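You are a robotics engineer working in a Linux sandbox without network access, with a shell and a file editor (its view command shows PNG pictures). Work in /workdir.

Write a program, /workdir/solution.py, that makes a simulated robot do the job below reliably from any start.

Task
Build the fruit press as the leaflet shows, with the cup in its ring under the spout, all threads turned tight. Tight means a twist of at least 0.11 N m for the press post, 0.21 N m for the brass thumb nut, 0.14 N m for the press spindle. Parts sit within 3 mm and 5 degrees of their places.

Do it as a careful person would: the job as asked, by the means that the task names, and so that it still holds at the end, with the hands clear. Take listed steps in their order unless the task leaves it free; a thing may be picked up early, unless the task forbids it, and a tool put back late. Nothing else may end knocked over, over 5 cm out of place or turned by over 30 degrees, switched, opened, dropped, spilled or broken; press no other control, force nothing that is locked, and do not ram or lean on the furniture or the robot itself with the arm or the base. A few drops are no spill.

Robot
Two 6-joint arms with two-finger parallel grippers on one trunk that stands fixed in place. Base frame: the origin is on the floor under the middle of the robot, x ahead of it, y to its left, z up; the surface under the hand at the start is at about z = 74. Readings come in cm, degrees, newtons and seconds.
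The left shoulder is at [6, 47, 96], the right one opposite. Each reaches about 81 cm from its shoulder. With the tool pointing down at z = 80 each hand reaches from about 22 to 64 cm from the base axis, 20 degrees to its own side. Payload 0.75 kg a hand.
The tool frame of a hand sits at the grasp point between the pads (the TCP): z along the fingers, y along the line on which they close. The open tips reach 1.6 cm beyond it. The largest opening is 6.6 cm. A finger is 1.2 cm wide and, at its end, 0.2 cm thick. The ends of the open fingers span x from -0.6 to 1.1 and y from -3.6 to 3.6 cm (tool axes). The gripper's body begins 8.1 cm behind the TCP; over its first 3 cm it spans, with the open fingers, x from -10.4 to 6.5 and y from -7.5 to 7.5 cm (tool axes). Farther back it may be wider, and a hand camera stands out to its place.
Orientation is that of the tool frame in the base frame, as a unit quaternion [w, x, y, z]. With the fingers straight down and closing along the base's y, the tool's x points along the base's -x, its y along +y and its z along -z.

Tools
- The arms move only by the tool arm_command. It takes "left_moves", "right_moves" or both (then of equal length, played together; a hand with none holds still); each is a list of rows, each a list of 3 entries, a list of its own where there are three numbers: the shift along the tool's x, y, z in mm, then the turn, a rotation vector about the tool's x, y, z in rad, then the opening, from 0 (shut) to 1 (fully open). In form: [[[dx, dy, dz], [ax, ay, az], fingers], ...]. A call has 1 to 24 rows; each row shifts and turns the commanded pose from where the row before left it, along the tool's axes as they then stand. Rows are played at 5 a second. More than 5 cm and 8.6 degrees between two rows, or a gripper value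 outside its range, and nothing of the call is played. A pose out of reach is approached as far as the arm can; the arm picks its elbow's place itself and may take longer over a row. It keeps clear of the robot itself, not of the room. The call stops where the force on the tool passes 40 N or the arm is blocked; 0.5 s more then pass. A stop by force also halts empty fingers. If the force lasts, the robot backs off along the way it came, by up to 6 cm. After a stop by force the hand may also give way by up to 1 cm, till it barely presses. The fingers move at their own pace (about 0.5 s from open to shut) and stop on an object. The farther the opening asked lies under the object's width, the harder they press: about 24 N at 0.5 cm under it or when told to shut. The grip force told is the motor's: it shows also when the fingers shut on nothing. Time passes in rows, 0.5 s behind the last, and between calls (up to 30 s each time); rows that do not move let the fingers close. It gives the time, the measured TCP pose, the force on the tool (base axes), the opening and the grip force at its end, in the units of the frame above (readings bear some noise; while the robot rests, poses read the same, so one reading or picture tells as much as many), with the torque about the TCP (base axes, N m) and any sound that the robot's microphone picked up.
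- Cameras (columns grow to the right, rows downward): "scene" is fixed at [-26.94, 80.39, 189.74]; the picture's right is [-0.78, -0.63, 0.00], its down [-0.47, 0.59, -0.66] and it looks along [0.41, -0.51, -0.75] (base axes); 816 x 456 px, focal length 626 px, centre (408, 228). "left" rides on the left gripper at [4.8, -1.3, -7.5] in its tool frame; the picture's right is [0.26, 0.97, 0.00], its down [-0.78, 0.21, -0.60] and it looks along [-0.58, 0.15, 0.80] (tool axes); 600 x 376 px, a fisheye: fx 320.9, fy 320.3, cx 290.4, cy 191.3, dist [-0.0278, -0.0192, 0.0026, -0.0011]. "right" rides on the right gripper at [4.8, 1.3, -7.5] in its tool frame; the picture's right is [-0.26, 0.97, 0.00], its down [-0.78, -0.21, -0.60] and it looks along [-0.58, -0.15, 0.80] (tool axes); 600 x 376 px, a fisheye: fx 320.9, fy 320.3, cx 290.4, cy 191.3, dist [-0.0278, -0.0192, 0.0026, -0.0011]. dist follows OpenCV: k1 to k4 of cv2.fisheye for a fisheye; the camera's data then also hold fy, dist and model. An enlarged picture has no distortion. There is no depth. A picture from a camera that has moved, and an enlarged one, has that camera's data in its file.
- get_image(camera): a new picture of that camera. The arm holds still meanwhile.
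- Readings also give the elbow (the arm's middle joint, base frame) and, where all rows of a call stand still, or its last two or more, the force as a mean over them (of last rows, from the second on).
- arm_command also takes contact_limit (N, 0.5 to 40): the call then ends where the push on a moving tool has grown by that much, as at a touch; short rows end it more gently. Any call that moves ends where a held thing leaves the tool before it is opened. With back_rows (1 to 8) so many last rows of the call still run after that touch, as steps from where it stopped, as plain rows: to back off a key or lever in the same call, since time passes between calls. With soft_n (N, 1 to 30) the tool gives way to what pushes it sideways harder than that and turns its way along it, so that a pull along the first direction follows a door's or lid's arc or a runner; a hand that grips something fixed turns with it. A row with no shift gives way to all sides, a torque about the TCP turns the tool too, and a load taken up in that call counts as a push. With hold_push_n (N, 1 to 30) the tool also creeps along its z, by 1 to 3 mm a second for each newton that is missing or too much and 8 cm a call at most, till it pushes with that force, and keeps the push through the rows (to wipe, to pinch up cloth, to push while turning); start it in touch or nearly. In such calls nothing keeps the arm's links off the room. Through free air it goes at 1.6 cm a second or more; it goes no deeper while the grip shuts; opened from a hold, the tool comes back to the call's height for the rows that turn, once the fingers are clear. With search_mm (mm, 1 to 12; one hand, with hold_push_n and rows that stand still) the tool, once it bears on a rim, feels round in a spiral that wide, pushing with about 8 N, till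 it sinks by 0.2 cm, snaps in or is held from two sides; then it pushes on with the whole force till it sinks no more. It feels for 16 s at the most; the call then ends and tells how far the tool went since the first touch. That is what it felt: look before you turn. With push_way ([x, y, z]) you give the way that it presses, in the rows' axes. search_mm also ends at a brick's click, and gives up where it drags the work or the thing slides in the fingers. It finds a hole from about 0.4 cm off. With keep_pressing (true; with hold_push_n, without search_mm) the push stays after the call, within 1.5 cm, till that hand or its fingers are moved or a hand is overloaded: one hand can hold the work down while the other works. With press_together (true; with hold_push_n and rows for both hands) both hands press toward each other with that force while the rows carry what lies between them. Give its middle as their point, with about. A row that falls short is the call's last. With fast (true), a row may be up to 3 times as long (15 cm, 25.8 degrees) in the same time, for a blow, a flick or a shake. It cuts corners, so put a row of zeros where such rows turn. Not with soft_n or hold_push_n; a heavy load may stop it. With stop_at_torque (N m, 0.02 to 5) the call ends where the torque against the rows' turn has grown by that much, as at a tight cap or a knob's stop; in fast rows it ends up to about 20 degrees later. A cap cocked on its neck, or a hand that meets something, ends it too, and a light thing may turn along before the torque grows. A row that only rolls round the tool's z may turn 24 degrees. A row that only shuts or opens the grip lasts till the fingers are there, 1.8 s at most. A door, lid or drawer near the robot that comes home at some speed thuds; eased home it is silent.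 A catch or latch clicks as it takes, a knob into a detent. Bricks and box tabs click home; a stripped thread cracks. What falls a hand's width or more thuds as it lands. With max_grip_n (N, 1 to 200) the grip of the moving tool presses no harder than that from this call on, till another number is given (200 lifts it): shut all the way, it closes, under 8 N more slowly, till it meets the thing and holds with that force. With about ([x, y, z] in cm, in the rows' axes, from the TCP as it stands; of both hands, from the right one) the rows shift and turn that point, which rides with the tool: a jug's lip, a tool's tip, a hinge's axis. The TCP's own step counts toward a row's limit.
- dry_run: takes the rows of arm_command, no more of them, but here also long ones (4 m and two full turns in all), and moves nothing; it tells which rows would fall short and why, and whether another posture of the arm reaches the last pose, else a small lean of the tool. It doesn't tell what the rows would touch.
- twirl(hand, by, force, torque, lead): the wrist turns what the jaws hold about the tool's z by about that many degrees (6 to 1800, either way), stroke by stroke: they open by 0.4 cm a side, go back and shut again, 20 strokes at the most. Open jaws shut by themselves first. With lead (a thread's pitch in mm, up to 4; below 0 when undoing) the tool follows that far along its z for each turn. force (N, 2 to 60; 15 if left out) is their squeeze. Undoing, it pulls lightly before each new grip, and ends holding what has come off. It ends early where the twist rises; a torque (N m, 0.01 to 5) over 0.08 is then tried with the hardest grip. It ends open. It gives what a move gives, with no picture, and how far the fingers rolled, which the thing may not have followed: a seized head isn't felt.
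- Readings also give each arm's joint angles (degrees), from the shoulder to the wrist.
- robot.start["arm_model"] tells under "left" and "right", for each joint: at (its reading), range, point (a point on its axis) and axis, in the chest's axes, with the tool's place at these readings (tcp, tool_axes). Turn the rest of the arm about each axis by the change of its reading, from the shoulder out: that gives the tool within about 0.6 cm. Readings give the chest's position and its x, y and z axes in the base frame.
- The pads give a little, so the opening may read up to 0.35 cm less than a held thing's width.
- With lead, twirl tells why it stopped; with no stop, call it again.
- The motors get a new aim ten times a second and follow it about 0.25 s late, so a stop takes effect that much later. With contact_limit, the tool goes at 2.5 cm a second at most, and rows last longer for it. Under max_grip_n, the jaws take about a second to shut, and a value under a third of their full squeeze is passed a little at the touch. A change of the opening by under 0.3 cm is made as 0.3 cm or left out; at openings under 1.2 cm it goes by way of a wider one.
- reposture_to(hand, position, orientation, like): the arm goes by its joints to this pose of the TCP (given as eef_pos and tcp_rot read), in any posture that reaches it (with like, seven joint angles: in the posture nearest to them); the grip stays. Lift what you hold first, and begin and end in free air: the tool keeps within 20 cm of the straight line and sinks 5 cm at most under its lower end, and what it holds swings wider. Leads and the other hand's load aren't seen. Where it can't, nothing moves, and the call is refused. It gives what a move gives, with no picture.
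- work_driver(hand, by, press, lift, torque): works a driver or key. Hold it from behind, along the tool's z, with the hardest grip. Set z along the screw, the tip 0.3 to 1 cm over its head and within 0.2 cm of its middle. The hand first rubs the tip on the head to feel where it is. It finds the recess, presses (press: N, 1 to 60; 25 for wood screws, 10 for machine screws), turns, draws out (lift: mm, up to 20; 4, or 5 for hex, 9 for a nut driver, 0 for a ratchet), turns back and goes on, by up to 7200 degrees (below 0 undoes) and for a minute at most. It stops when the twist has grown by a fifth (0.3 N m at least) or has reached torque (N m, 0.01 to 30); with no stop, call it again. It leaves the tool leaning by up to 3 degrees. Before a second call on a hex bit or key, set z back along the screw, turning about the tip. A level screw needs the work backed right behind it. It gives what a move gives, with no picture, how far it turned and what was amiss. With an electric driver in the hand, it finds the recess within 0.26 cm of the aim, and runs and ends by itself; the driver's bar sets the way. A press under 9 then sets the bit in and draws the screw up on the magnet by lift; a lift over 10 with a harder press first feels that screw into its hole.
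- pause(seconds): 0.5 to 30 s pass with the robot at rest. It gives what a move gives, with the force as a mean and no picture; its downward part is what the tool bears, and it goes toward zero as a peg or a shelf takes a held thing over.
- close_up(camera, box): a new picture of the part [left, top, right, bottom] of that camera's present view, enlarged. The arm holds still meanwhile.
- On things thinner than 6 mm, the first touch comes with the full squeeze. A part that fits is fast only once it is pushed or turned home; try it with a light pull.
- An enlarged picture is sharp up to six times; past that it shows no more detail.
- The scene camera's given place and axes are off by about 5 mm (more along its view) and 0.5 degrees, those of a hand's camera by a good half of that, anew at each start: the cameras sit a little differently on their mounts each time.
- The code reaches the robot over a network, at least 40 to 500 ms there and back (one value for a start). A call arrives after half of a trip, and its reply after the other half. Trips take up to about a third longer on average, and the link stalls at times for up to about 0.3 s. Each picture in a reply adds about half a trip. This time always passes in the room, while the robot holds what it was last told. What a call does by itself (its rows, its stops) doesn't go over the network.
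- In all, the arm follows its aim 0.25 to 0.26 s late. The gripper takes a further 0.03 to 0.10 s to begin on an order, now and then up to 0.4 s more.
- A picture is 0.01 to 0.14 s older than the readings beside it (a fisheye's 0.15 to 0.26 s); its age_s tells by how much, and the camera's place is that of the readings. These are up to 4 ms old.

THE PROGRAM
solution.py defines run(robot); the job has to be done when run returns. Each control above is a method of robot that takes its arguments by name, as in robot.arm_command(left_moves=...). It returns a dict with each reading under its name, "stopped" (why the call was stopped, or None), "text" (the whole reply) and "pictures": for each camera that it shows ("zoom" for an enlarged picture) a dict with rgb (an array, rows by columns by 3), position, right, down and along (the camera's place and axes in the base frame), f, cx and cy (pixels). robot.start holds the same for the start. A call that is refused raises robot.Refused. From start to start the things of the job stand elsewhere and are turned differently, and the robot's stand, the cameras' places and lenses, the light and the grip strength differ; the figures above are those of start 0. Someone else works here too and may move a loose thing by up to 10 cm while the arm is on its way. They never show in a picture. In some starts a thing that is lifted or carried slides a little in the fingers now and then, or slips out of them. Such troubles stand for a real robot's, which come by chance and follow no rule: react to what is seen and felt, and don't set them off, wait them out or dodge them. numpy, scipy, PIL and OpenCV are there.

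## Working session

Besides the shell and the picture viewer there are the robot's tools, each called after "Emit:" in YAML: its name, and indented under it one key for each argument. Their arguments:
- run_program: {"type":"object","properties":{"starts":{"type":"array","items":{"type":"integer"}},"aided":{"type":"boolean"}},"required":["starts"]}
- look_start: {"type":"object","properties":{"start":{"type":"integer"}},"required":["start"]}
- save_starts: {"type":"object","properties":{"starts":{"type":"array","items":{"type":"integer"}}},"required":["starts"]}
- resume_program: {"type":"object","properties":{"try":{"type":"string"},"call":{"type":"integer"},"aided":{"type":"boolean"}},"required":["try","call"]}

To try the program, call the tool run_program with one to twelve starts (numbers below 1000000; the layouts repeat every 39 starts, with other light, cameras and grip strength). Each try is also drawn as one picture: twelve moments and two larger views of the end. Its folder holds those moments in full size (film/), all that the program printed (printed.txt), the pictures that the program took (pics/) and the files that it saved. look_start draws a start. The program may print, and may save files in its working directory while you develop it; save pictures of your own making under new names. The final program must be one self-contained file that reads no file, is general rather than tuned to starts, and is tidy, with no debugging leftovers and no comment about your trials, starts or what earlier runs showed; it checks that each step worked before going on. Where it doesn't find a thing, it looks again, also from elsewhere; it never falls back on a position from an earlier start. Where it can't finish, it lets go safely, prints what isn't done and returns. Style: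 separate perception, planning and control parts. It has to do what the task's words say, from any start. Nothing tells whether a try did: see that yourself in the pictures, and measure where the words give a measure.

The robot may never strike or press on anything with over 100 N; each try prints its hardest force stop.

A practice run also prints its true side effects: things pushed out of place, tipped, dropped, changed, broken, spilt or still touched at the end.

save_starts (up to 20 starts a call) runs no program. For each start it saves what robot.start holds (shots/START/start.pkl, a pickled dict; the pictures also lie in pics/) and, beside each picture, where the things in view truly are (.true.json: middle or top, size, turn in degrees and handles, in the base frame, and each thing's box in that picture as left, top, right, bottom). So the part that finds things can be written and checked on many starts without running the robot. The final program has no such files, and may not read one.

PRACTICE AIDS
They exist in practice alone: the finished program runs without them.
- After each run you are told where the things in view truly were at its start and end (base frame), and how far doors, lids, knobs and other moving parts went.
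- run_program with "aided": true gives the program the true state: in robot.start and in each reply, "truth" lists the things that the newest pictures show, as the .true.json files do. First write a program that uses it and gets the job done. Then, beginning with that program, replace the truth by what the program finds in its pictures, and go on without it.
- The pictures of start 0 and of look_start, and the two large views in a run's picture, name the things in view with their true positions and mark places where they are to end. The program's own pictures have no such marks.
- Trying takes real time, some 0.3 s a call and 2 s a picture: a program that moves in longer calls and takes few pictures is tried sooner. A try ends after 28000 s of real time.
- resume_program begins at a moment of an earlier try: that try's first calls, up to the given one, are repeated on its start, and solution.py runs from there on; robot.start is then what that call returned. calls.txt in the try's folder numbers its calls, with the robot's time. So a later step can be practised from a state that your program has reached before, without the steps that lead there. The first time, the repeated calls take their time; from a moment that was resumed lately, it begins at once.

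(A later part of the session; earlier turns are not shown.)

```bash
cd /workdir; ls; ls dev src; wc -l src/*
```

```text
dev
pics
runs
shots
solution.py
src
start0
tools
view
dev:
Ms.pkl
a.txt
bases.pkl
e1.py
e10.py
e11.py
e12.py
e2.py
e20.py
e21.py
e22.py
e23.py
e24.py
e25.py
e26.py
e3.py
e4.py
e5.py
e6.py
e7.py
e8.py
e9.py
elog.py
fit_cup.pkl
fit_hoop.pkl
fit_rack.pkl
fit_ram.pkl
fit_stave.pkl
fit_yoke.pkl
harness.py
k0.py
layouts.pkl
lib.py
lint.py
m0.py
m1.py
m2.py
m3.py
m4.py
m_base.py
m_parts.py
mounts.pkl
sh.py
sight.pkl
sight2.pkl
t1.py
t10.py
t11.py
t12.py
t13.py
t14.py
t15.py
t16.py
t17.py
t18.py
t19.py
t2.py
t20.py
t21.py
t22.py
t23.py
t24.py
t25.py
t26.py
t27.py
t28.py
t29.py
t3.py
t30.py
t31.py
t32.py
t33.py
t34.py
t35.py
t36.py
t37.py
t38.py
t39.py
t4.py
t40.py
t41.py
t42.py
t43.py
t44.py
t5.py
t6.py
t7.py
t8.py
t9.py
tw.sh
use.sh

src:
a_geometry.py
b_robot.py
c_parts.py
d_vision.py
e_scene.py
f_planning.py
g_control.py
h_job.py
   185 src/a_geometry.py
   121 src/b_robot.py
   357 src/c_parts.py
   312 src/d_vision.py
   238 src/e_scene.py
   321 src/f_planning.py
   190 src/g_control.py
   371 src/h_job.py
  2095 total
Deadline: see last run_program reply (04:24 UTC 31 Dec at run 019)
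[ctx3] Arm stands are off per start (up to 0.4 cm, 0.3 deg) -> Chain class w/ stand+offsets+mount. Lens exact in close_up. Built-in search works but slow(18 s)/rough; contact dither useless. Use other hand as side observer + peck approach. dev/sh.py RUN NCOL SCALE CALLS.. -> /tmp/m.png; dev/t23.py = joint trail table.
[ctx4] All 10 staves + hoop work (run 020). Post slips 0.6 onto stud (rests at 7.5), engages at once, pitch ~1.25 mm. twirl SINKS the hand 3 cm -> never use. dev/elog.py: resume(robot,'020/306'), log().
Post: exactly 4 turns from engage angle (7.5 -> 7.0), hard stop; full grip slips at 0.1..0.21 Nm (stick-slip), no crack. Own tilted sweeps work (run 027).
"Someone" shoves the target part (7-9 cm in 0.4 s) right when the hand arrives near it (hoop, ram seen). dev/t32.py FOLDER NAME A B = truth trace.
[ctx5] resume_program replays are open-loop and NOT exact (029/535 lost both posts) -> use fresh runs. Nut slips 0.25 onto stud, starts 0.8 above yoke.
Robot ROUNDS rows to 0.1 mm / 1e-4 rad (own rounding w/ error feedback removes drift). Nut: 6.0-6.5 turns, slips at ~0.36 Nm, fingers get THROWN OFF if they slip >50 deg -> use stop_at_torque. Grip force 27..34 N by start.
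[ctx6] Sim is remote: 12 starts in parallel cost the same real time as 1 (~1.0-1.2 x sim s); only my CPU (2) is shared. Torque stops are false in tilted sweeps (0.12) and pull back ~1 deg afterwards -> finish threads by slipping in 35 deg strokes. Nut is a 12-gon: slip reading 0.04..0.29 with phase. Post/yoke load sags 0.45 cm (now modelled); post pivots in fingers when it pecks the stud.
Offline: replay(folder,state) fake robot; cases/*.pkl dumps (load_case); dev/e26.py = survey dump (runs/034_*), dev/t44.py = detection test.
```

```bash
cd /workdir; cat src/a_geometry.py src/b_robot.py src/c_parts.py
```

```text
"""Builds the fruit press of the leaflet with two soft, roughly calibrated arms.

Lengths are in cm and joint angles in degrees. A pose is a 4 x 4 matrix; a twist is a shift and a rotation vector.
"""
import functools
import itertools
import math
from collections import namedtuple

import cv2
import numpy as np

# ======================================================================================================================
# Geometry
# ======================================================================================================================

inv = np.linalg.inv
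norm = np.linalg.norm
UP = np.array([0.0, 0.0, 1.0])


def pose(place=(0, 0, 0), axes=None):
    """A pose, or a stack of poses, from places and rotation matrices."""
    place, axes = np.asarray(place, float), np.eye(3) if axes is None else axes
    result = np.zeros(np.broadcast_shapes(place.shape[:-1], axes.shape[:-2]) + (4, 4))
    result[..., :3, :3], result[..., :3, 3], result[..., 3, 3] = axes, place, 1
    return result


def shift(x=0.0, y=0.0, z=0.0):
    return pose(np.stack(np.broadcast_arrays(x, y, z), -1))


def turn(axis, degrees):
    """A turn, or a stack of turns, about the x, y or z axis."""
    angle = np.radians(degrees)
    i, j = {"x": (1, 2), "y": (2, 0), "z": (0, 1)}[axis]
    result = np.zeros(np.shape(angle) + (4, 4)) + np.eye(4)
    result[..., i, i] = result[..., j, j] = np.cos(angle)
    result[..., j, i] = np.sin(angle)
    result[..., i, j] = -result[..., j, i]
    return result


def standing(x, y, z, yaw=0.0):
    return shift(x, y, z) @ turn("z", yaw)


def from_twist(twist):
    return pose(twist[:3], cv2.Rodrigues(np.array(twist[3:], float))[0])


def to_twist(frame):
    axes = frame[..., :3, :3]
    sine = (axes[..., [2, 0, 1], [1, 2, 0]] - axes[..., [1, 2, 0], [2, 0, 1]]) / 2
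    length = norm(sine, axis=-1, keepdims=True)
    angle = np.arctan2(length, (np.trace(axes, axis1=-2, axis2=-1)[..., None] - 1) / 2)
    return np.concatenate([frame[..., :3, 3], sine * angle / np.maximum(length, 1e-12)], -1)


def adjoint(frame):
    """The matrix that carries a small twist out of a frame into its parent."""
    axes = frame[:3, :3]
    return np.block([[axes, np.cross(frame[:3, 3], axes.T).T], [np.zeros((3, 3)), axes]])


def spread(shifts, degrees):
    """The covariance of a twist, from its standard deviations along and about the axes."""
    return np.diag(np.r_[np.ones(3) * shifts, np.radians(np.ones(3) * degrees)] ** 2)


def spread_about(frame, pivot, shifts, degrees):
    """The covariance of a frame's twist when it may shift along the axes of a pivot and turn about them."""
    carry = adjoint(inv(frame) @ pivot)
    return carry @ spread(shifts, degrees) @ carry.T


def moved(frame, points):
    return np.asarray(points, float) @ np.swapaxes(frame[..., :3, :3], -1, -2) + (
        frame[..., None, :3, 3] if np.ndim(points) > 1 else frame[..., :3, 3])


def quaternion_of(frame):
    vector = cv2.Rodrigues(frame[:3, :3].copy())[0].ravel()
    return [math.cos(norm(vector) / 2), *(vector / norm(vector) * math.sin(norm(vector) / 2)).tolist()]


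def grid(*ranges):
    """All combinations of some values, one flat array for each."""
    return [values.ravel() for values in np.meshgrid(*ranges, indexing="ij")]


def squared_up(axes):
    left, _, right = np.linalg.svd(axes)
    return left @ right


def yaw_of(frame):
    return math.degrees(math.atan2(frame[1, 0], frame[0, 0]))


def lean_of(frame):
    return math.degrees(math.acos(min(1.0, frame[2, 2])))


def wrapped(degrees, period=360):
    return (degrees + period / 2) % period - period / 2


def gap_between(first, second):
    """How far two poses are apart, in cm and in degrees."""
    twist = to_twist(inv(first) @ second)
    return norm(twist[..., :3], axis=-1), np.degrees(norm(twist[..., 3:], axis=-1))


def between(first, second, shares):
    twist = to_twist(inv(first) @ second)
    return np.array([first @ from_twist(twist * share) for share in shares])


class Solids:
    """A set of blocks and tubes. An item is (pose of the middle, half sizes, bore); a block's bore is below zero."""

    def __init__(self, items):
        self.inward = inv(np.array([item[0] for item in items]).reshape(-1, 4, 4))
        self.half = np.array([item[1] for item in items], float).reshape(-1, 1, 3)
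        self.bore = np.array([item[2] for item in items], float).reshape(-1, 1)

    def _distances(self, points, chosen):
        local, half, bore = moved(self.inward[chosen], points), self.half[chosen], self.bore[chosen]
        over = np.abs(local) - half
        radius = np.hypot(local[..., 0], local[..., 1])
        wall = np.maximum(radius - half[..., 0], np.where(bore > 0, bore - radius, -np.inf))
        x, y, z = np.where(bore < 0, over[..., 0], wall), np.where(bore < 0, over[..., 1], wall.clip(None, 0)), over[..., 2]
        outside = np.sqrt(x.clip(0) ** 2 + y.clip(0) ** 2 + z.clip(0) ** 2)
        return outside + np.maximum(np.maximum(x, z), np.where(bore < 0, y, x)).clip(None, 0)

    def clearance(self, centres, radii, enough):
        """For each set of balls, their least distance to the solids, up to the distance that is enough."""
        result = np.full(len(centres), float(enough))
        middles = centres.mean(1)
        extent = (norm(centres - middles[:, None], axis=2) + radii).max(1)
        near = self._distances(middles, slice(None)) < extent + enough
        for k in np.flatnonzero(near.any(1)):
            sets = np.flatnonzero(near[k])
            distances = self._distances(centres[sets].reshape(-1, 3), [k]).reshape(len(sets), -1)
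            result[sets] = np.minimum(result[sets], (distances - radii).min(1))
        return result

    def hide(self, eye, points, skin=0.03):
        """Which points cannot be seen from the eye."""
        start = moved(self.inward, [eye])
        ray = moved(self.inward, points) - start + 1e-9
        half = self.half - skin
        ends = (-half - start) / ray, (half - start) / ray
        enter, leave = np.minimum(*ends).max(2).clip(0), np.maximum(*ends).min(2).clip(None, 1)
        square = (ray[..., :2] ** 2).sum(2)
        nearest = -(ray[..., :2] * start[..., :2]).sum(2) / square
        miss = ((start[..., :2] + nearest[..., None] * ray[..., :2]) ** 2).sum(2)
        outer = np.where(self.bore < 0, np.inf, np.sqrt((half[..., 0] ** 2 - miss).clip(0) / square))
        inner = np.where(self.bore > 0, np.sqrt(((self.bore + skin) ** 2 - miss).clip(0) / square), 0)
        enter, leave = np.maximum(enter, nearest - outer), np.minimum(leave, nearest + outer)
        return ((enter < np.minimum(leave, nearest - inner)) | (np.maximum(enter, nearest + inner) < leave)).any(0)


def block(x, y, z, frame=np.eye(4)):
    """A solid block over three ranges."""
    ranges = np.sort(np.array([x, y, z], float))
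    return frame @ pose(ranges.mean(1)), np.ptp(ranges, axis=1) / 2, -1.0


def tube(radius, z, bore=0.0, frame=np.eye(4)):
    return frame @ shift(z=np.mean(z)), np.array([radius, radius, np.ptp(z) / 2]), bore


def corners_of(item):
    middle, half, bore = item
    around = np.sqrt(2 if bore < 0 else 1.17) * np.exp(1j * np.pi / 4 * np.arange(1, 9, 2 if bore < 0 else 1))
    return moved(middle, [half * [at.real, at.imag, z] for at in around for z in (-1, 1)])


def placed(frame, items):
    return [(frame @ middle, half, bore) for middle, half, bore in items]


# ======================================================================================================================
# The robot's build
# ======================================================================================================================

SIDES = {"left": 1, "right": -1}
UPPER_ARM, ELBOW_BEND, FOREARM, HAND_LENGTH = 30.594, 11.31, 30.0, 19.97
JOINT_RANGE = np.array([[-170, -98, 24, -169, 6, -169], [170, 70, 172, 169, 123, 169]], float)
FULL_OPENING, FINGER_TIP, PAD_MIDDLE = 6.6, 1.6, 0.3


class Chain:
    """The build of one arm. Its joints, its camera and its stand may be off their drawing by a little."""

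    def __init__(self, hand, mount):
        self.hand, self.side, self.stated_mount = hand, SIDES[hand], mount
        self.adjust(np.zeros(18))

    def adjust(self, errors):
        self.offsets, self.mount = errors[:6], self.stated_mount @ from_twist(errors[6:12])
        self.stand = shift(6.0, 47.0 * self.side, 96.0) @ from_twist(errors[12:])
        return self

    def frames(self, joints):
        """The poses of elbow, wrist and tool for joint readings, which may be stacked."""
        side, q = self.side, np.moveaxis(joints + self.offsets, -1, 0)
        elbow = self.stand @ turn("z", -side * q[0]) @ turn("y", q[1] + ELBOW_BEND) @ shift(z=UPPER_ARM)
        wrist = elbow @ turn("y", q[2] - ELBOW_BEND) @ shift(z=FOREARM)
        return elbow, wrist, wrist @ turn("z", -side * q[3]) @ turn("y", q[4]) @ standing(0, 0, HAND_LENGTH, -side * q[5])

    def tool(self, joints):
        return self.frames(joints)[2]

    def camera(self, joints):
        return self.tool(joints) @ self.mount

    def joints_for(self, tool):
        """Joint readings for tool poses, elbow up and wrist bent down; NaN where the arm is too short."""
        side, tool = self.side, inv(self.stand) @ tool
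        x, y, z = np.moveaxis(tool[..., :3, 3] - HAND_LENGTH * tool[..., :3, 2], -1, 0)
        cosine = (x * x + y * y + z * z - UPPER_ARM ** 2 - FOREARM ** 2) / (2 * UPPER_ARM * FOREARM)
        bend = np.arccos(np.where(np.abs(cosine) <= 1, cosine, np.nan))
        rise = np.arctan2(np.hypot(x, y), z) - np.arctan2(FOREARM * np.sin(bend), UPPER_ARM + FOREARM * np.cos(bend))
        swing = np.arctan2(y, x)
        rest = turn("y", -np.degrees(rise + bend)) @ turn("z", -np.degrees(swing)) @ tool
        joints = [-side * swing, rise, bend, -side * np.arctan2(rest[..., 1, 2], rest[..., 0, 2]),
                  np.arccos(rest[..., 2, 2].clip(-1, 1)), -side * np.arctan2(rest[..., 2, 1], -rest[..., 2, 0])]
        return np.degrees(np.stack(joints, -1)) + [0, -ELBOW_BEND, ELBOW_BEND, 0, 0, 0] - self.offsets

    def jacobian(self, joints):
        """The tool's twist, in its own axes, for a degree of each joint."""
        return to_twist(inv(self.tool(joints)) @ self.tool(joints + 0.01 * np.eye(6))).T / 0.01

    def bearing_to(self, place):
        return math.degrees(math.atan2(*(place[:2] - self.stand[:2, 3])[::-1]))

    def solids(self, joints, opening):
        elbow, wrist, tool = self.frames(joints)
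        return [tube(5.0, (-UPPER_ARM, 3), frame=elbow), tube(3.6, (-FOREARM, 3), frame=wrist),
                *placed(tool, hand_solids(opening))]


DRAWN = {hand: Chain(hand, np.eye(4)) for hand in SIDES}


def joint_room(joints):
    """How many degrees the joint that is nearest to an end of its range has left."""
    return np.nan_to_num(np.minimum(joints - JOINT_RANGE[0], JOINT_RANGE[1] - joints), nan=-99).min(-1)


def pointing(place, bearing=0.0, tilt=0.0, roll=0.0):
    """A tool pose: fingers down, swung out by tilt toward the bearing, then rolled about themselves."""
    return pose(place) @ turn("z", bearing) @ turn("y", 180 - np.asarray(tilt)) @ turn("z", roll)


def pinching(place, bearing, tilt, depth):
    """A tool pose like pointing, with the place between the pads at some depth from their tips."""
    return pointing(place, bearing, tilt) @ shift(-PAD_MIDDLE, 0, np.subtract(depth, FINGER_TIP))


def finger_section(z):
    """A finger's range across (x) and outward from half the opening (y) at a place along it."""
    along = [-7.5, -5.6, -4.4, FINGER_TIP]
    return [np.interp(z, along, ends) for ends in
            ([-1.9, -2.5, -2.6, -0.25], [1.9, 2.6, 2.6, 0.85], [0.6, 0.6, 0.5, 0.0], [2.5, 2.5, 2.45, 0.2])]


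def finger_corners(opening, sign, stations):
    sections = [(z, finger_section(z)) for z in stations]
    return np.array([(x, sign * (opening / 2 + y), z) for z, ends in sections for x in ends[:2] for y in ends[2:]])


def finger_balls(opening):
    """Balls (x, y, z, radius) that fill both fingers."""
    balls = []
    for z in (1.5, 1.1, 0.5, -0.2, -1.1, -2.2, -3.4, -4.7, -6.3):
        left, right, inner, outer = finger_section(z)
        radius = (outer - inner) / 2 + 0.02
        balls += [(x, sign * (opening + inner + outer) / 2, z, radius)
                  for x in np.linspace(left + 0.8 * radius, right - 0.8 * radius, 3) for sign in (1, -1)]
    return np.array(balls)


def body_balls(hand):
    """Balls that fill the gripper's rail, its camera, the bracket opposite and the wrist."""
    rail = [(x, y, -8.8, 1.55) for x in (-0.8, 0.8) for y in np.linspace(-6.4, 6.4, 8)]
    camera = [(5.4, -1.3 * SIDES[hand], -8.4, 1.3), (3.2, -1.3 * SIDES[hand], -8.8, 0.8)]
    bracket = [(-8.4, -0.9, -11.6, 2.3), (-8.4, 0.9, -11.6, 2.3), (-5.0, 0, -12.3, 1.6), (-2.8, 0, -9.8, 1.5)]
    return np.array(rail + camera + bracket + [(-0.8, 0, -11.8, 3.0), (0, 0, -15, 3.7), (0, 0, -19.5, 3.6)])


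def hand_solids(opening, wider=0.0):
    """Solids round a hand, in its tool's frame, whose fingers may open wider."""
    solids = [tube(3.8, (-HAND_LENGTH - 2, -9)), block((-10.4, -2), (-2.3, 2.3), (-13.7, -9.3)),
              block((-2.0, 2.0), (-7.6, 7.6), (-10, -7.3)), block((2, 6.5), (-2.4, 2.4), (-9.5, -7.2))]
    for near, far in itertools.pairwise((FINGER_TIP, 0.8, -0.2, -1.5, -3, -7.3)):
        left, right, _, outer = finger_section(max(far, -4.4))
        solids += [block((left, right), (sign * opening / 2, sign * ((opening + wider) / 2 + outer)), (far, near))
                   for sign in (1, -1)]
    return solids


# ======================================================================================================================
# The parts, each in a frame at the middle of its underside
# ======================================================================================================================

TABLE, WALL_TOP = 74.0, 115.5


def rectangle(x, y):
    return np.array([(x[0], y[0]), (x[1], y[0]), (x[1], y[1]), (x[0], y[1])], float)


def polygon(apothem, count):
    angles = np.arange(count) * 2 * np.pi / count
    return np.c_[np.cos(angles), np.sin(angles)] * apothem / np.cos(np.pi / count)


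def both(half):
    return -half, half


Grip = namedtuple("Grip", "tool width cost")
ALL_TILTS, TOP_TILTS = np.arange(-130, 131, 10), np.r_[-60:0:10, 0:66:5]


class Shape:
    """What a part is like: points on its edges, round sides, spots of colour, the solids that fill it and its grips.

    An edge's sign tells that it is brighter on its left (1) or right (-1); a key edge is level and easy to see."""

    def __init__(self, spacing, period=360, weight=0.0):
        self.spacing, self.period, self.weight = spacing, period, weight
        self.edges, self.rounds, self.spots, self.solids, self.grips = np.zeros((0, 8)), [], [], [], []
        self.symmetries, self.leans = turn("z", np.arange(0, 360, period or 10)), []

    def _add(self, points, ways, sign, key, frame):
        rows = np.c_[moved(frame, points), ways @ frame[:3, :3].T, np.tile([sign, key], (len(points), 1))]
< truncated lines 343-355 >
...f circle(self, radius, z, sign=0, key=False, frame=np.eye(4), span=180):
        count = max(10, round(radius * np.radians(2 * span) / self.spacing))
        angles = np.radians(span) * ((2 * np.arange(count) + 1) / count - 1)
        cos, sin = np.cos(angles), np.sin(angles)
        self._add(np.c_[radius * cos, radius * sin, 0 * cos + z], np.c_[-sin, cos, 0 * cos], sign, key, frame)

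    def box(self, x, y, z, key=False, frame=np.eye(4)):
        self.solids.append(block(x, y, z, frame))
        self.loop(rectangle(x, y), z[0], frame=frame)
        self.loop(rectangle(x, y), z[1], key=key, frame=frame)
        for corner in rectangle(x, y):
            self.line((*corner, z[0]), (*corner, z[1]), frame=frame)

    def side(self, radius, z, bore=0.0, frame=np.eye(4)):
        self.solids.append(tube(radius, z, bore, frame))
        self.rounds.append((frame, radius, np.linspace(*z, max(2, round(np.ptp(z) / self.spacing)) + 2)[1:-1]))

    def rod(self, radius, z, bore=0.0, key=False, frame=np.eye(4)):
        self.side(radius, z, bore, frame)
        self.circle(radius, z[0], frame=frame)
        self.circle(radius, z[1], key=key, frame=frame)
        if bore:
            self.circle(bore, z[1], key=key, frame=frame)

    def paint(self, colour, corners, z):
        self.spots += [(colour, np.array([*corner, z])) for corner in corners]

    def grip(self, width, place, bearings, tilts, depth, cost=0.0):
        """Grips across a width at a place, as far as the hand keeps clear of the rest of the part."""
        tools = pinching(place, *grid(bearings, tilts), depth)
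        balls = np.vstack([finger_balls(width + 0.6), body_balls("left"), body_balls("right")])
        rooms = [Solids(self.solids).clearance(moved(tools @ shift(z=-back), balls[:, :3]), balls[:, 3], 1) for back in (0, 1, 3)]
        self.grips += [Grip(tool, width, cost) for tool in tools[np.min(rooms, 0) > 0.18]]

    def joined(self, others):
        """This shape together with others, each given with its pose."""
        whole = Shape(self.spacing, self.period)
        for shape, frame in [(self, np.eye(4)), *others]:
            rows = np.c_[moved(frame, shape.edges[:, :3]), shape.edges[:, 3:6] @ frame[:3, :3].T, shape.edges[:, 6:]]
            whole.edges = np.vstack([whole.edges, rows])
            whole.rounds += [(frame @ inner, radius, heights) for inner, radius, heights in shape.rounds]
            whole.spots += [(colour, moved(frame, point)) for colour, point in shape.spots]
            whole.solids += placed(frame, shape.solids)
        return whole

    def corners(self):
        return np.vstack([corners_of(solid) for solid in self.solids])

    @property
    def middle(self):
        return (self.corners.min(0) + self.corners.max(0)) / 2

    def outline(self, eye):
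        """Points, directions and signs of all edges, with those that the round sides show to this eye."""
        rows = [self.edges[self.edges[:, 7] < 2, :7]]
        for frame, radius, heights in self.rounds:
            x, y, _ = moved(inv(frame), eye)
            for sign in (1, -1) if math.hypot(x, y) > radius else ():
                angle = math.atan2(y, x) + sign * math.acos(radius / math.hypot(x, y))
                points = np.c_[np.tile([radius * math.cos(angle), radius * math.sin(angle)], (len(heights), 1)), heights]
                rows.append(np.c_[moved(frame, points), np.tile([*frame[:3, 2], 0], (len(heights), 1))])
        rows = np.vstack(rows)
        return rows[:, :3], rows[:, 3:6], rows[:, 6]


BOARD_TOP, TRAY_FLOOR, LUG_TOP, SLOT_TOP, STUD_TOP = 1.2, 5.68, 6.98, 7.49, 8.1
SLOT_RADIUS, STUD_SPAN, RING_PLACE = 5.9, 10.8, -12.2
SLOT_BEARINGS = (54, 18, -18, -54, -90), (-126, -162, 162, 126, 90)
STAVE_HALF, STAVE_LENGTH = (0.5, 1.45), 9.8
POST_SHOULDER, POST_LENGTH, YOKE_HEIGHT, BUSH_TOP, BAR_HEIGHT = 11.2, 13.8, 1.55, 2.0, 7.75


def base_shape():
    shape = Shape(0.7)
    shape.circle(8.79, 6.99, key=True, span=165)
    shape.circle(8.38, 6.99, -1, span=165)
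    shape.circle(8.78, 4.98, span=165)
    shape.loop(polygon(6.84, 10), SLOT_TOP, 1, key=True)
    shape.loop(polygon(5.05, 10), SLOT_TOP, -1, key=True)
    shape.loop(polygon(5.05, 10), TRAY_FLOOR, 1)
    for bearing in sum(SLOT_BEARINGS, ()):
        shape.loop(rectangle((5.364, 6.433), both(1.495)), SLOT_TOP, -1, frame=turn("z", bearing))
        shape.solids.append(block((5.05, 6.84), both(1.9), (TRAY_FLOOR, SLOT_TOP), turn("z", bearing)))
    shape.loop(rectangle((-15.87, 9.89), both(13.4)), BOARD_TOP - 0.03, key=True)
    shape.circle(2.99, BOARD_TOP, -1, key=True, frame=shift(RING_PLACE))
    shape.circle(3.3, BOARD_TOP, 1, frame=shift(RING_PLACE))
    for side in (1, -1):
        for x in both(1.43):
            shape.line((x, side * 8.8, 6.85), (x, side * 12.32, 6.85), key=True)
            shape.line((x, side * 8.8, 5.17), (x, side * 12.32, 5.17))
        shape.line((-1.43, side * 12.32, 6.85), (1.43, side * 12.32, 6.85), key=True)
        shape.solids.append(block(both(1.43), (side * 8.4, side * 12.32), (5.17, 6.85)))
        shape.side(0.36, (LUG_TOP, STUD_TOP), frame=shift(y=side * STUD_SPAN))
        shape.circle(0.3, STUD_TOP, frame=shift(y=side * STUD_SPAN))
        for y in (1.33, 0.97):
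            shape.line((-8.8, side * y, 6.65), (-11.2, side * y, 6.65))
        for x in (-14.45, 8.46):
            shape.circle(0.41, BOARD_TOP + 0.1, frame=shift(x, side * 11.97))
        shape.paint("red", [(0, side * 9.5), (-10, side * 0.6)], LUG_TOP)
        shape.paint("wood", [(-14, side * 9), (-9, side * 11), (-14, side * 5), (7, side * 11)], BOARD_TOP)
    shape.solids += [tube(8.79, (5.0, 6.99), 8.38), tube(8.79, (5.0, TRAY_FLOOR)), tube(6.5, (BOARD_TOP, 5.0)),
                     block((-11.2, -8.6), both(1.33), (5.0, 6.65)), block((-15.87, 9.89), both(13.4), (0, BOARD_TOP - 0.03))]
    shape.paint("red", [*polygon(7.4, 12), *polygon(3, 4)], SLOT_TOP)
    return shape


def stave_shape():
    shape, (x, y) = Shape(0.6, 180, weight=0.25), STAVE_HALF
    shape.solids.append(block(both(x), both(y), (0.1, STAVE_LENGTH - 0.1)))
    for z in (0.15, STAVE_LENGTH - 0.15):
        shape.loop(rectangle(both(x), both(y)), z)
    shape.loop(rectangle(both(x - 0.15), both(y - 0.15)), STAVE_LENGTH, key=True)
    for corner in rectangle(both(x), both(y)):
        shape.line((*corner, 0.15), (*corner, STAVE_LENGTH - 0.15))
    shape.paint("wood", [(0, 0)], STAVE_LENGTH)
    for aside in (-0.5, 0, 0.5):
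        shape.grip(2 * x, (0, aside, STAVE_LENGTH - 1.1), [90], TOP_TILTS, 0.8, abs(aside) / 2)
    shape.grip(2 * y, (0, 0, STAVE_LENGTH - 1.0), [0], TOP_TILTS, 0.7, 0.5)
    shape.grip(2 * y, (0, 0, STAVE_LENGTH - 0.45), [0], TOP_TILTS, 0.3, 1.0)
    shape.grip(2 * y, (0, 0, STAVE_LENGTH - 3.0), [0], ALL_TILTS, 0.3, 1.5)
    shape.grip(2 * x, (0, 0, STAVE_LENGTH - 3.0), [90], ALL_TILTS, 0.8, 1.0)
    upside_down = shift(z=STAVE_LENGTH) @ turn("x", 180)
    shape.symmetries = np.concatenate([shape.symmetries, upside_down @ shape.symmetries])
    return shape


def stave_rack_shape():
    shape = Shape(0.7, 180)
    shape.box(both(10.76), both(5.3), (0, 2.58), key=True)
    shape.paint("wood", [(x, y) for x in (-10, -6.3, -2.1, 2.1, 6.3, 10) for y in (-4.5, 0, 4.5)], 2.58)
    return shape


def ram_shape():
    shape = Shape(0.5, 0, weight=0.6)
    shape.rod(4.88, (0, 1.3), key=True)
    shape.side(1.39, (1.3, 10.6))
    shape.circle(1.39, 1.3)
    shape.side(1.5, (10.6, 11.2))
    shape.circle(1.5, 10.6)
    shape.circle(1.42, 11.2, key=True)
    shape.paint("wood", polygon(3.6, 8), 1.3)
    shape.paint("plain", polygon(0.4, 3), 11.2)
    shape.grip(2.9, (0, 0, 10.3), [0], TOP_TILTS, 0.8)
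    shape.grip(2.8, (0, 0, 6.5), [0], ALL_TILTS, 0.7, 0.5)
    return shape


def cup_shape():
    shape = Shape(0.4, 0, weight=0.4)
    shape.side(2.68, (0, 3.1), 2.5)
    shape.circle(2.68, 0.05)
    shape.rod(2.78, (3.11, 3.4), 2.5, key=True)
    shape.solids.append(tube(2.68, (0, 0.2)))
    shape.paint("plain", polygon(1.5, 6), 3.4)
    shape.grip(5.45, (0, 0, 2.5), [0], TOP_TILTS, 0.6)
    return shape


def hoop_shape():
    shape = Shape(0.6, 180, weight=0.6)
    shape.side(7.09, (0, 1.6), 6.75)
    shape.solids.append(tube(7.09, (1.3, 1.6), 5.56))
    shape.circle(7.09, 0)
    shape.circle(7.09, 1.6, key=True)
    shape.circle(5.56, 1.6, key=True)
    for side in (1, -1):
        shape.box(both(1.15), sorted((side * 7.0, side * 8.8)), (0.35, 1.55), key=True)
        shape.paint("dark", [(x, side * y) for x in both(0.5) for y in (7.6, 8.3)], 1.6)
    shape.paint("dark", polygon(6.1, 12), 1.6)
    shape.paint("light", [*polygon(3, 4), *polygon(9, 6)], 1.6)
    for bearing in range(-72, 73, 36):
        shape.grip(1.53, moved(turn("z", bearing), (6.32, 0, 1.0)), [bearing + 90], TOP_TILTS, 0.5)
    return shape


def yoke_shape():
    shape = Shape(0.6, 180, weight=1.2)
    shape.box(both(12.4), both(1.5), (0, YOKE_HEIGHT), key=True)
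    shape.rod(1.4, (YOKE_HEIGHT, BUSH_TOP), 0.75, key=True)
    for side in (1, -1):
        shape.circle(0.44, YOKE_HEIGHT, -1, frame=shift(side * STUD_SPAN))
        shape.paint("red", [(side * x, y) for x in (3, 6, 9, 11.8) for y in both(0.8)], YOKE_HEIGHT)
    for x in (-4.5, -2.5, 0, 2.5, 4.5):
        shape.grip(3.0, (x, 0, 0.9), [0], TOP_TILTS, 0.5, abs(x) / 2.5)
    shape.leans = [shift(z=1.05) @ turn("x", lean) @ shift(z=-0.9) for lean in both(10)]
    return shape


def post_rack_shape():
    shape = Shape(0.6, 180)
    shape.box(both(12.9), both(2.8), (0, 2.8), key=True)
    shape.paint("wood", [(x, y) for x in (-12.1, -8.3, -2.5, 2.5, 8.3, 12.1) for y in both(1.9)], 2.8)
    return shape


def post_shape():
    shape = Shape(0.5, 0, weight=0.9)
    shape.rod(0.9, (0, POST_SHOULDER))
    shape.side(0.38, (POST_SHOULDER, POST_LENGTH - 0.1))
    shape.circle(0.3, POST_LENGTH)
    shape.grip(1.8, (0, 0, 10.3), [0], ALL_TILTS, 0.6)
    shape.grip(1.8, (0, 0, 6.0), [0], ALL_TILTS, 0.6, 0.3)
    return shape


def nut_shape():
    shape = Shape(0.35, 0, weight=0.3)
    shape.rod(0.92, (0, 0.4))
    shape.side(1.5, (0.45, 1.45), 0.44)
    shape.circle(1.41, 1.5, key=True)
    shape.circle(0.44, 1.5, key=True)
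    shape.paint("wood", polygon(0.8, 3), 1.5)
    shape.grip(3.0, (0, 0, 1.05), [0], TOP_TILTS, 0.5)
    return shape


LYING = shift(-5, 0, 0.7) @ turn("y", 85) @ turn("z", 90)


def spindle_shape():
    shape = Shape(0.4, 180, weight=0.8)
    shape.side(0.68, (0, 6.6))
    shape.circle(0.6, 0)
    shape.rod(1.3, (6.6, 8.65))
    shape.circle(1.1, 8.8)
    for side in (1, -1):
        shape.side(0.5, (1.3, 4.15), frame=shift(z=BAR_HEIGHT) @ turn("y", side * 90))
        shape.circle(0.4, 4.2, frame=shift(z=BAR_HEIGHT) @ turn("y", side * 90))
    shape.grip(2.6, (0, 0, BAR_HEIGHT + 0.15), np.arange(-30, 31, 15), TOP_TILTS, 1.1)
    shape.grip(1.4, (0, 0, 4.2), np.arange(0, 180, 30), ALL_TILTS, 0.45, 1.0)
    return shape


def lying_spindle_shape():
    shape = Shape(0.4).joined([(spindle_shape(), LYING)])
    for side in (1, -1):
        shape.line((side * 0.68, 0, 0), (side * 0.68, 0, 6.6), key=2, frame=LYING)
        shape.line((side * 1.3, 0, 6.6), (side * 1.3, 0, 8.8), key=2, frame=LYING)
        for z in (BAR_HEIGHT - 0.5, BAR_HEIGHT + 0.5):
            shape.line((side * 1.3, 0, z), (side * 4.2, 0, z), key=2, frame=LYING)
    shape.spots += [("dark", moved(LYING, (x, 0, z))) for x in both(0.5) for z in (7.2, 8.2)]
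    shape.spots += [("plain", moved(LYING, point)) for point in ((0, 0, 1), (0, 0, 4), (3, 0, 7.7), (-3, 0, 7.7))]
    return shape


def leaflet_shape():
    shape, lean = Shape(1.5), turn("y", 30)
    shape.solids += [block((0, 0.3), both(21), (0, 29.7), lean), block((6, 17), both(21), (0, 10))]
    for z in (0, 29.7):
        shape.line((0, -21, z), (0, 21, z), key=True, frame=lean)
    for y in both(21):
        shape.line((0, y, 0), (0, y, 29.7), frame=lean)
    for z in (0.8, 28.9):
        shape.spots += [("paper", moved(lean, (0, y, z))) for y in (-20.3, -15, -10, -5, 0, 20.3)]
    shape.spots += [("paper", moved(lean, (0, y, 15))) for y in both(20.4)]
    return shape


def room_solids(press):
    """The bench, the robot's own platform and the low walls that stand to the left of the press and behind it."""
    x, y = press[:2, 3]
    return [block((-50, 200), both(200), (0, TABLE)), block((-30, 17.4), both(63), (0, 83.6)),
            block((-100, 200), (y + 65.5, y + 78), (0, WALL_TOP)), block((x + 53, x + 66), both(200), (0, WALL_TOP))]


BASE, STAVE, STAVE_RACK, RAM, CUP = base_shape(), stave_shape(), stave_rack_shape(), ram_shape(), cup_shape()
HOOP, YOKE, POST_RACK, POST, NUT = hoop_shape(), yoke_shape(), post_rack_shape(), post_shape(), nut_shape()
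SPINDLE, LYING_SPINDLE, LEAFLET = spindle_shape(), lying_spindle_shape(), leaflet_shape()
SPINDLE_SEAT = shift(z=0.8)
STAVE_SEATS = [shift(4.2 * i, 2.8 * j, 0.8) for j in (1, -1) for i in range(-2, 3)]
POST_SEATS = [shift(10.5 * side, 0, 2.8) for side in (1, -1)]
NUT_SEATS = [shift(5.6 * side, 0, 2.8) for side in (1, -1)]

# How a round part is held for turning, and a thread: turns from its first to its end, cm a turn, N m when tight.
Hold = namedtuple("Hold", "width height depth")
Thread = namedtuple("Thread", "hold turns pitch twist")
POST_THREAD, NUT_THREAD = Thread(Hold(1.8, 10.3, 0.8), 4, 0.125, 0.11), Thread(Hold(3.0, 1.05, 0.5), 6.5, 0.125, 0.21)
SPINDLE_THREAD = Thread(Hold(2.6, BAR_HEIGHT, 0.6), 4, 0.3, 0.14)

# Where a part is to go in the press: the poses at which it may be let go and their costs, the height at which it
# first meets the press, the shift from there to where it hovers, and by how much it may miss the mouth.
Target = namedtuple("Target", "name seats costs mouth hover play thread", defaults=[UP, 0.1, None])
STAVE_TOP, YOKE_LEVEL = TRAY_FLOOR + STAVE_LENGTH, LUG_TOP + POST_SHOULDER
POST_TOP = LUG_TOP + POST_LENGTH


def stave_target(bearing):
    seat = turn("z", bearing) @ shift(SLOT_RADIUS, 0, TRAY_FLOOR)
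    return Target(f"stave at {bearing} degrees", [seat, shift(z=1.15) @ seat], [0, 0.5], SLOT_TOP, play=0.12)


def post_target(hand):
    return Target(f"{hand} post", [shift(0, SIDES[hand] * STUD_SPAN, LUG_TOP + 0.5)], [0], STUD_TOP, thread=POST_THREAD)


def nut_target(hand):
    seat = shift(0, SIDES[hand] * STUD_SPAN, YOKE_LEVEL + YOKE_HEIGHT + 0.8)
    return Target(f"{hand} nut", [seat], [0], POST_TOP, thread=NUT_THREAD)


HOOP_TARGET = Target("hoop", [shift(z=STAVE_TOP - 1.35)], [0], STAVE_TOP, play=0.13)
RAM_TARGET = Target("ram", [shift(z=TRAY_FLOOR)], [0], SLOT_TOP, 9.8 * UP, 0.13)
YOKE_TARGET = Target("yoke", [standing(0, 0, YOKE_LEVEL, 90)], [0], POST_TOP)
SPINDLE_TARGET = Target("spindle", standing(0, 0, YOKE_LEVEL + BUSH_TOP - 0.3, np.arange(0, 180, 15)), [0] * 12,
                        YOKE_LEVEL + BUSH_TOP, thread=SPINDLE_THREAD)
CUP_TARGET = Target("cup", [shift(RING_PLACE, 0, BOARD_TOP)], [0], BOARD_TOP, np.array([-3.0, 0, 1.0]), 0.13)
```

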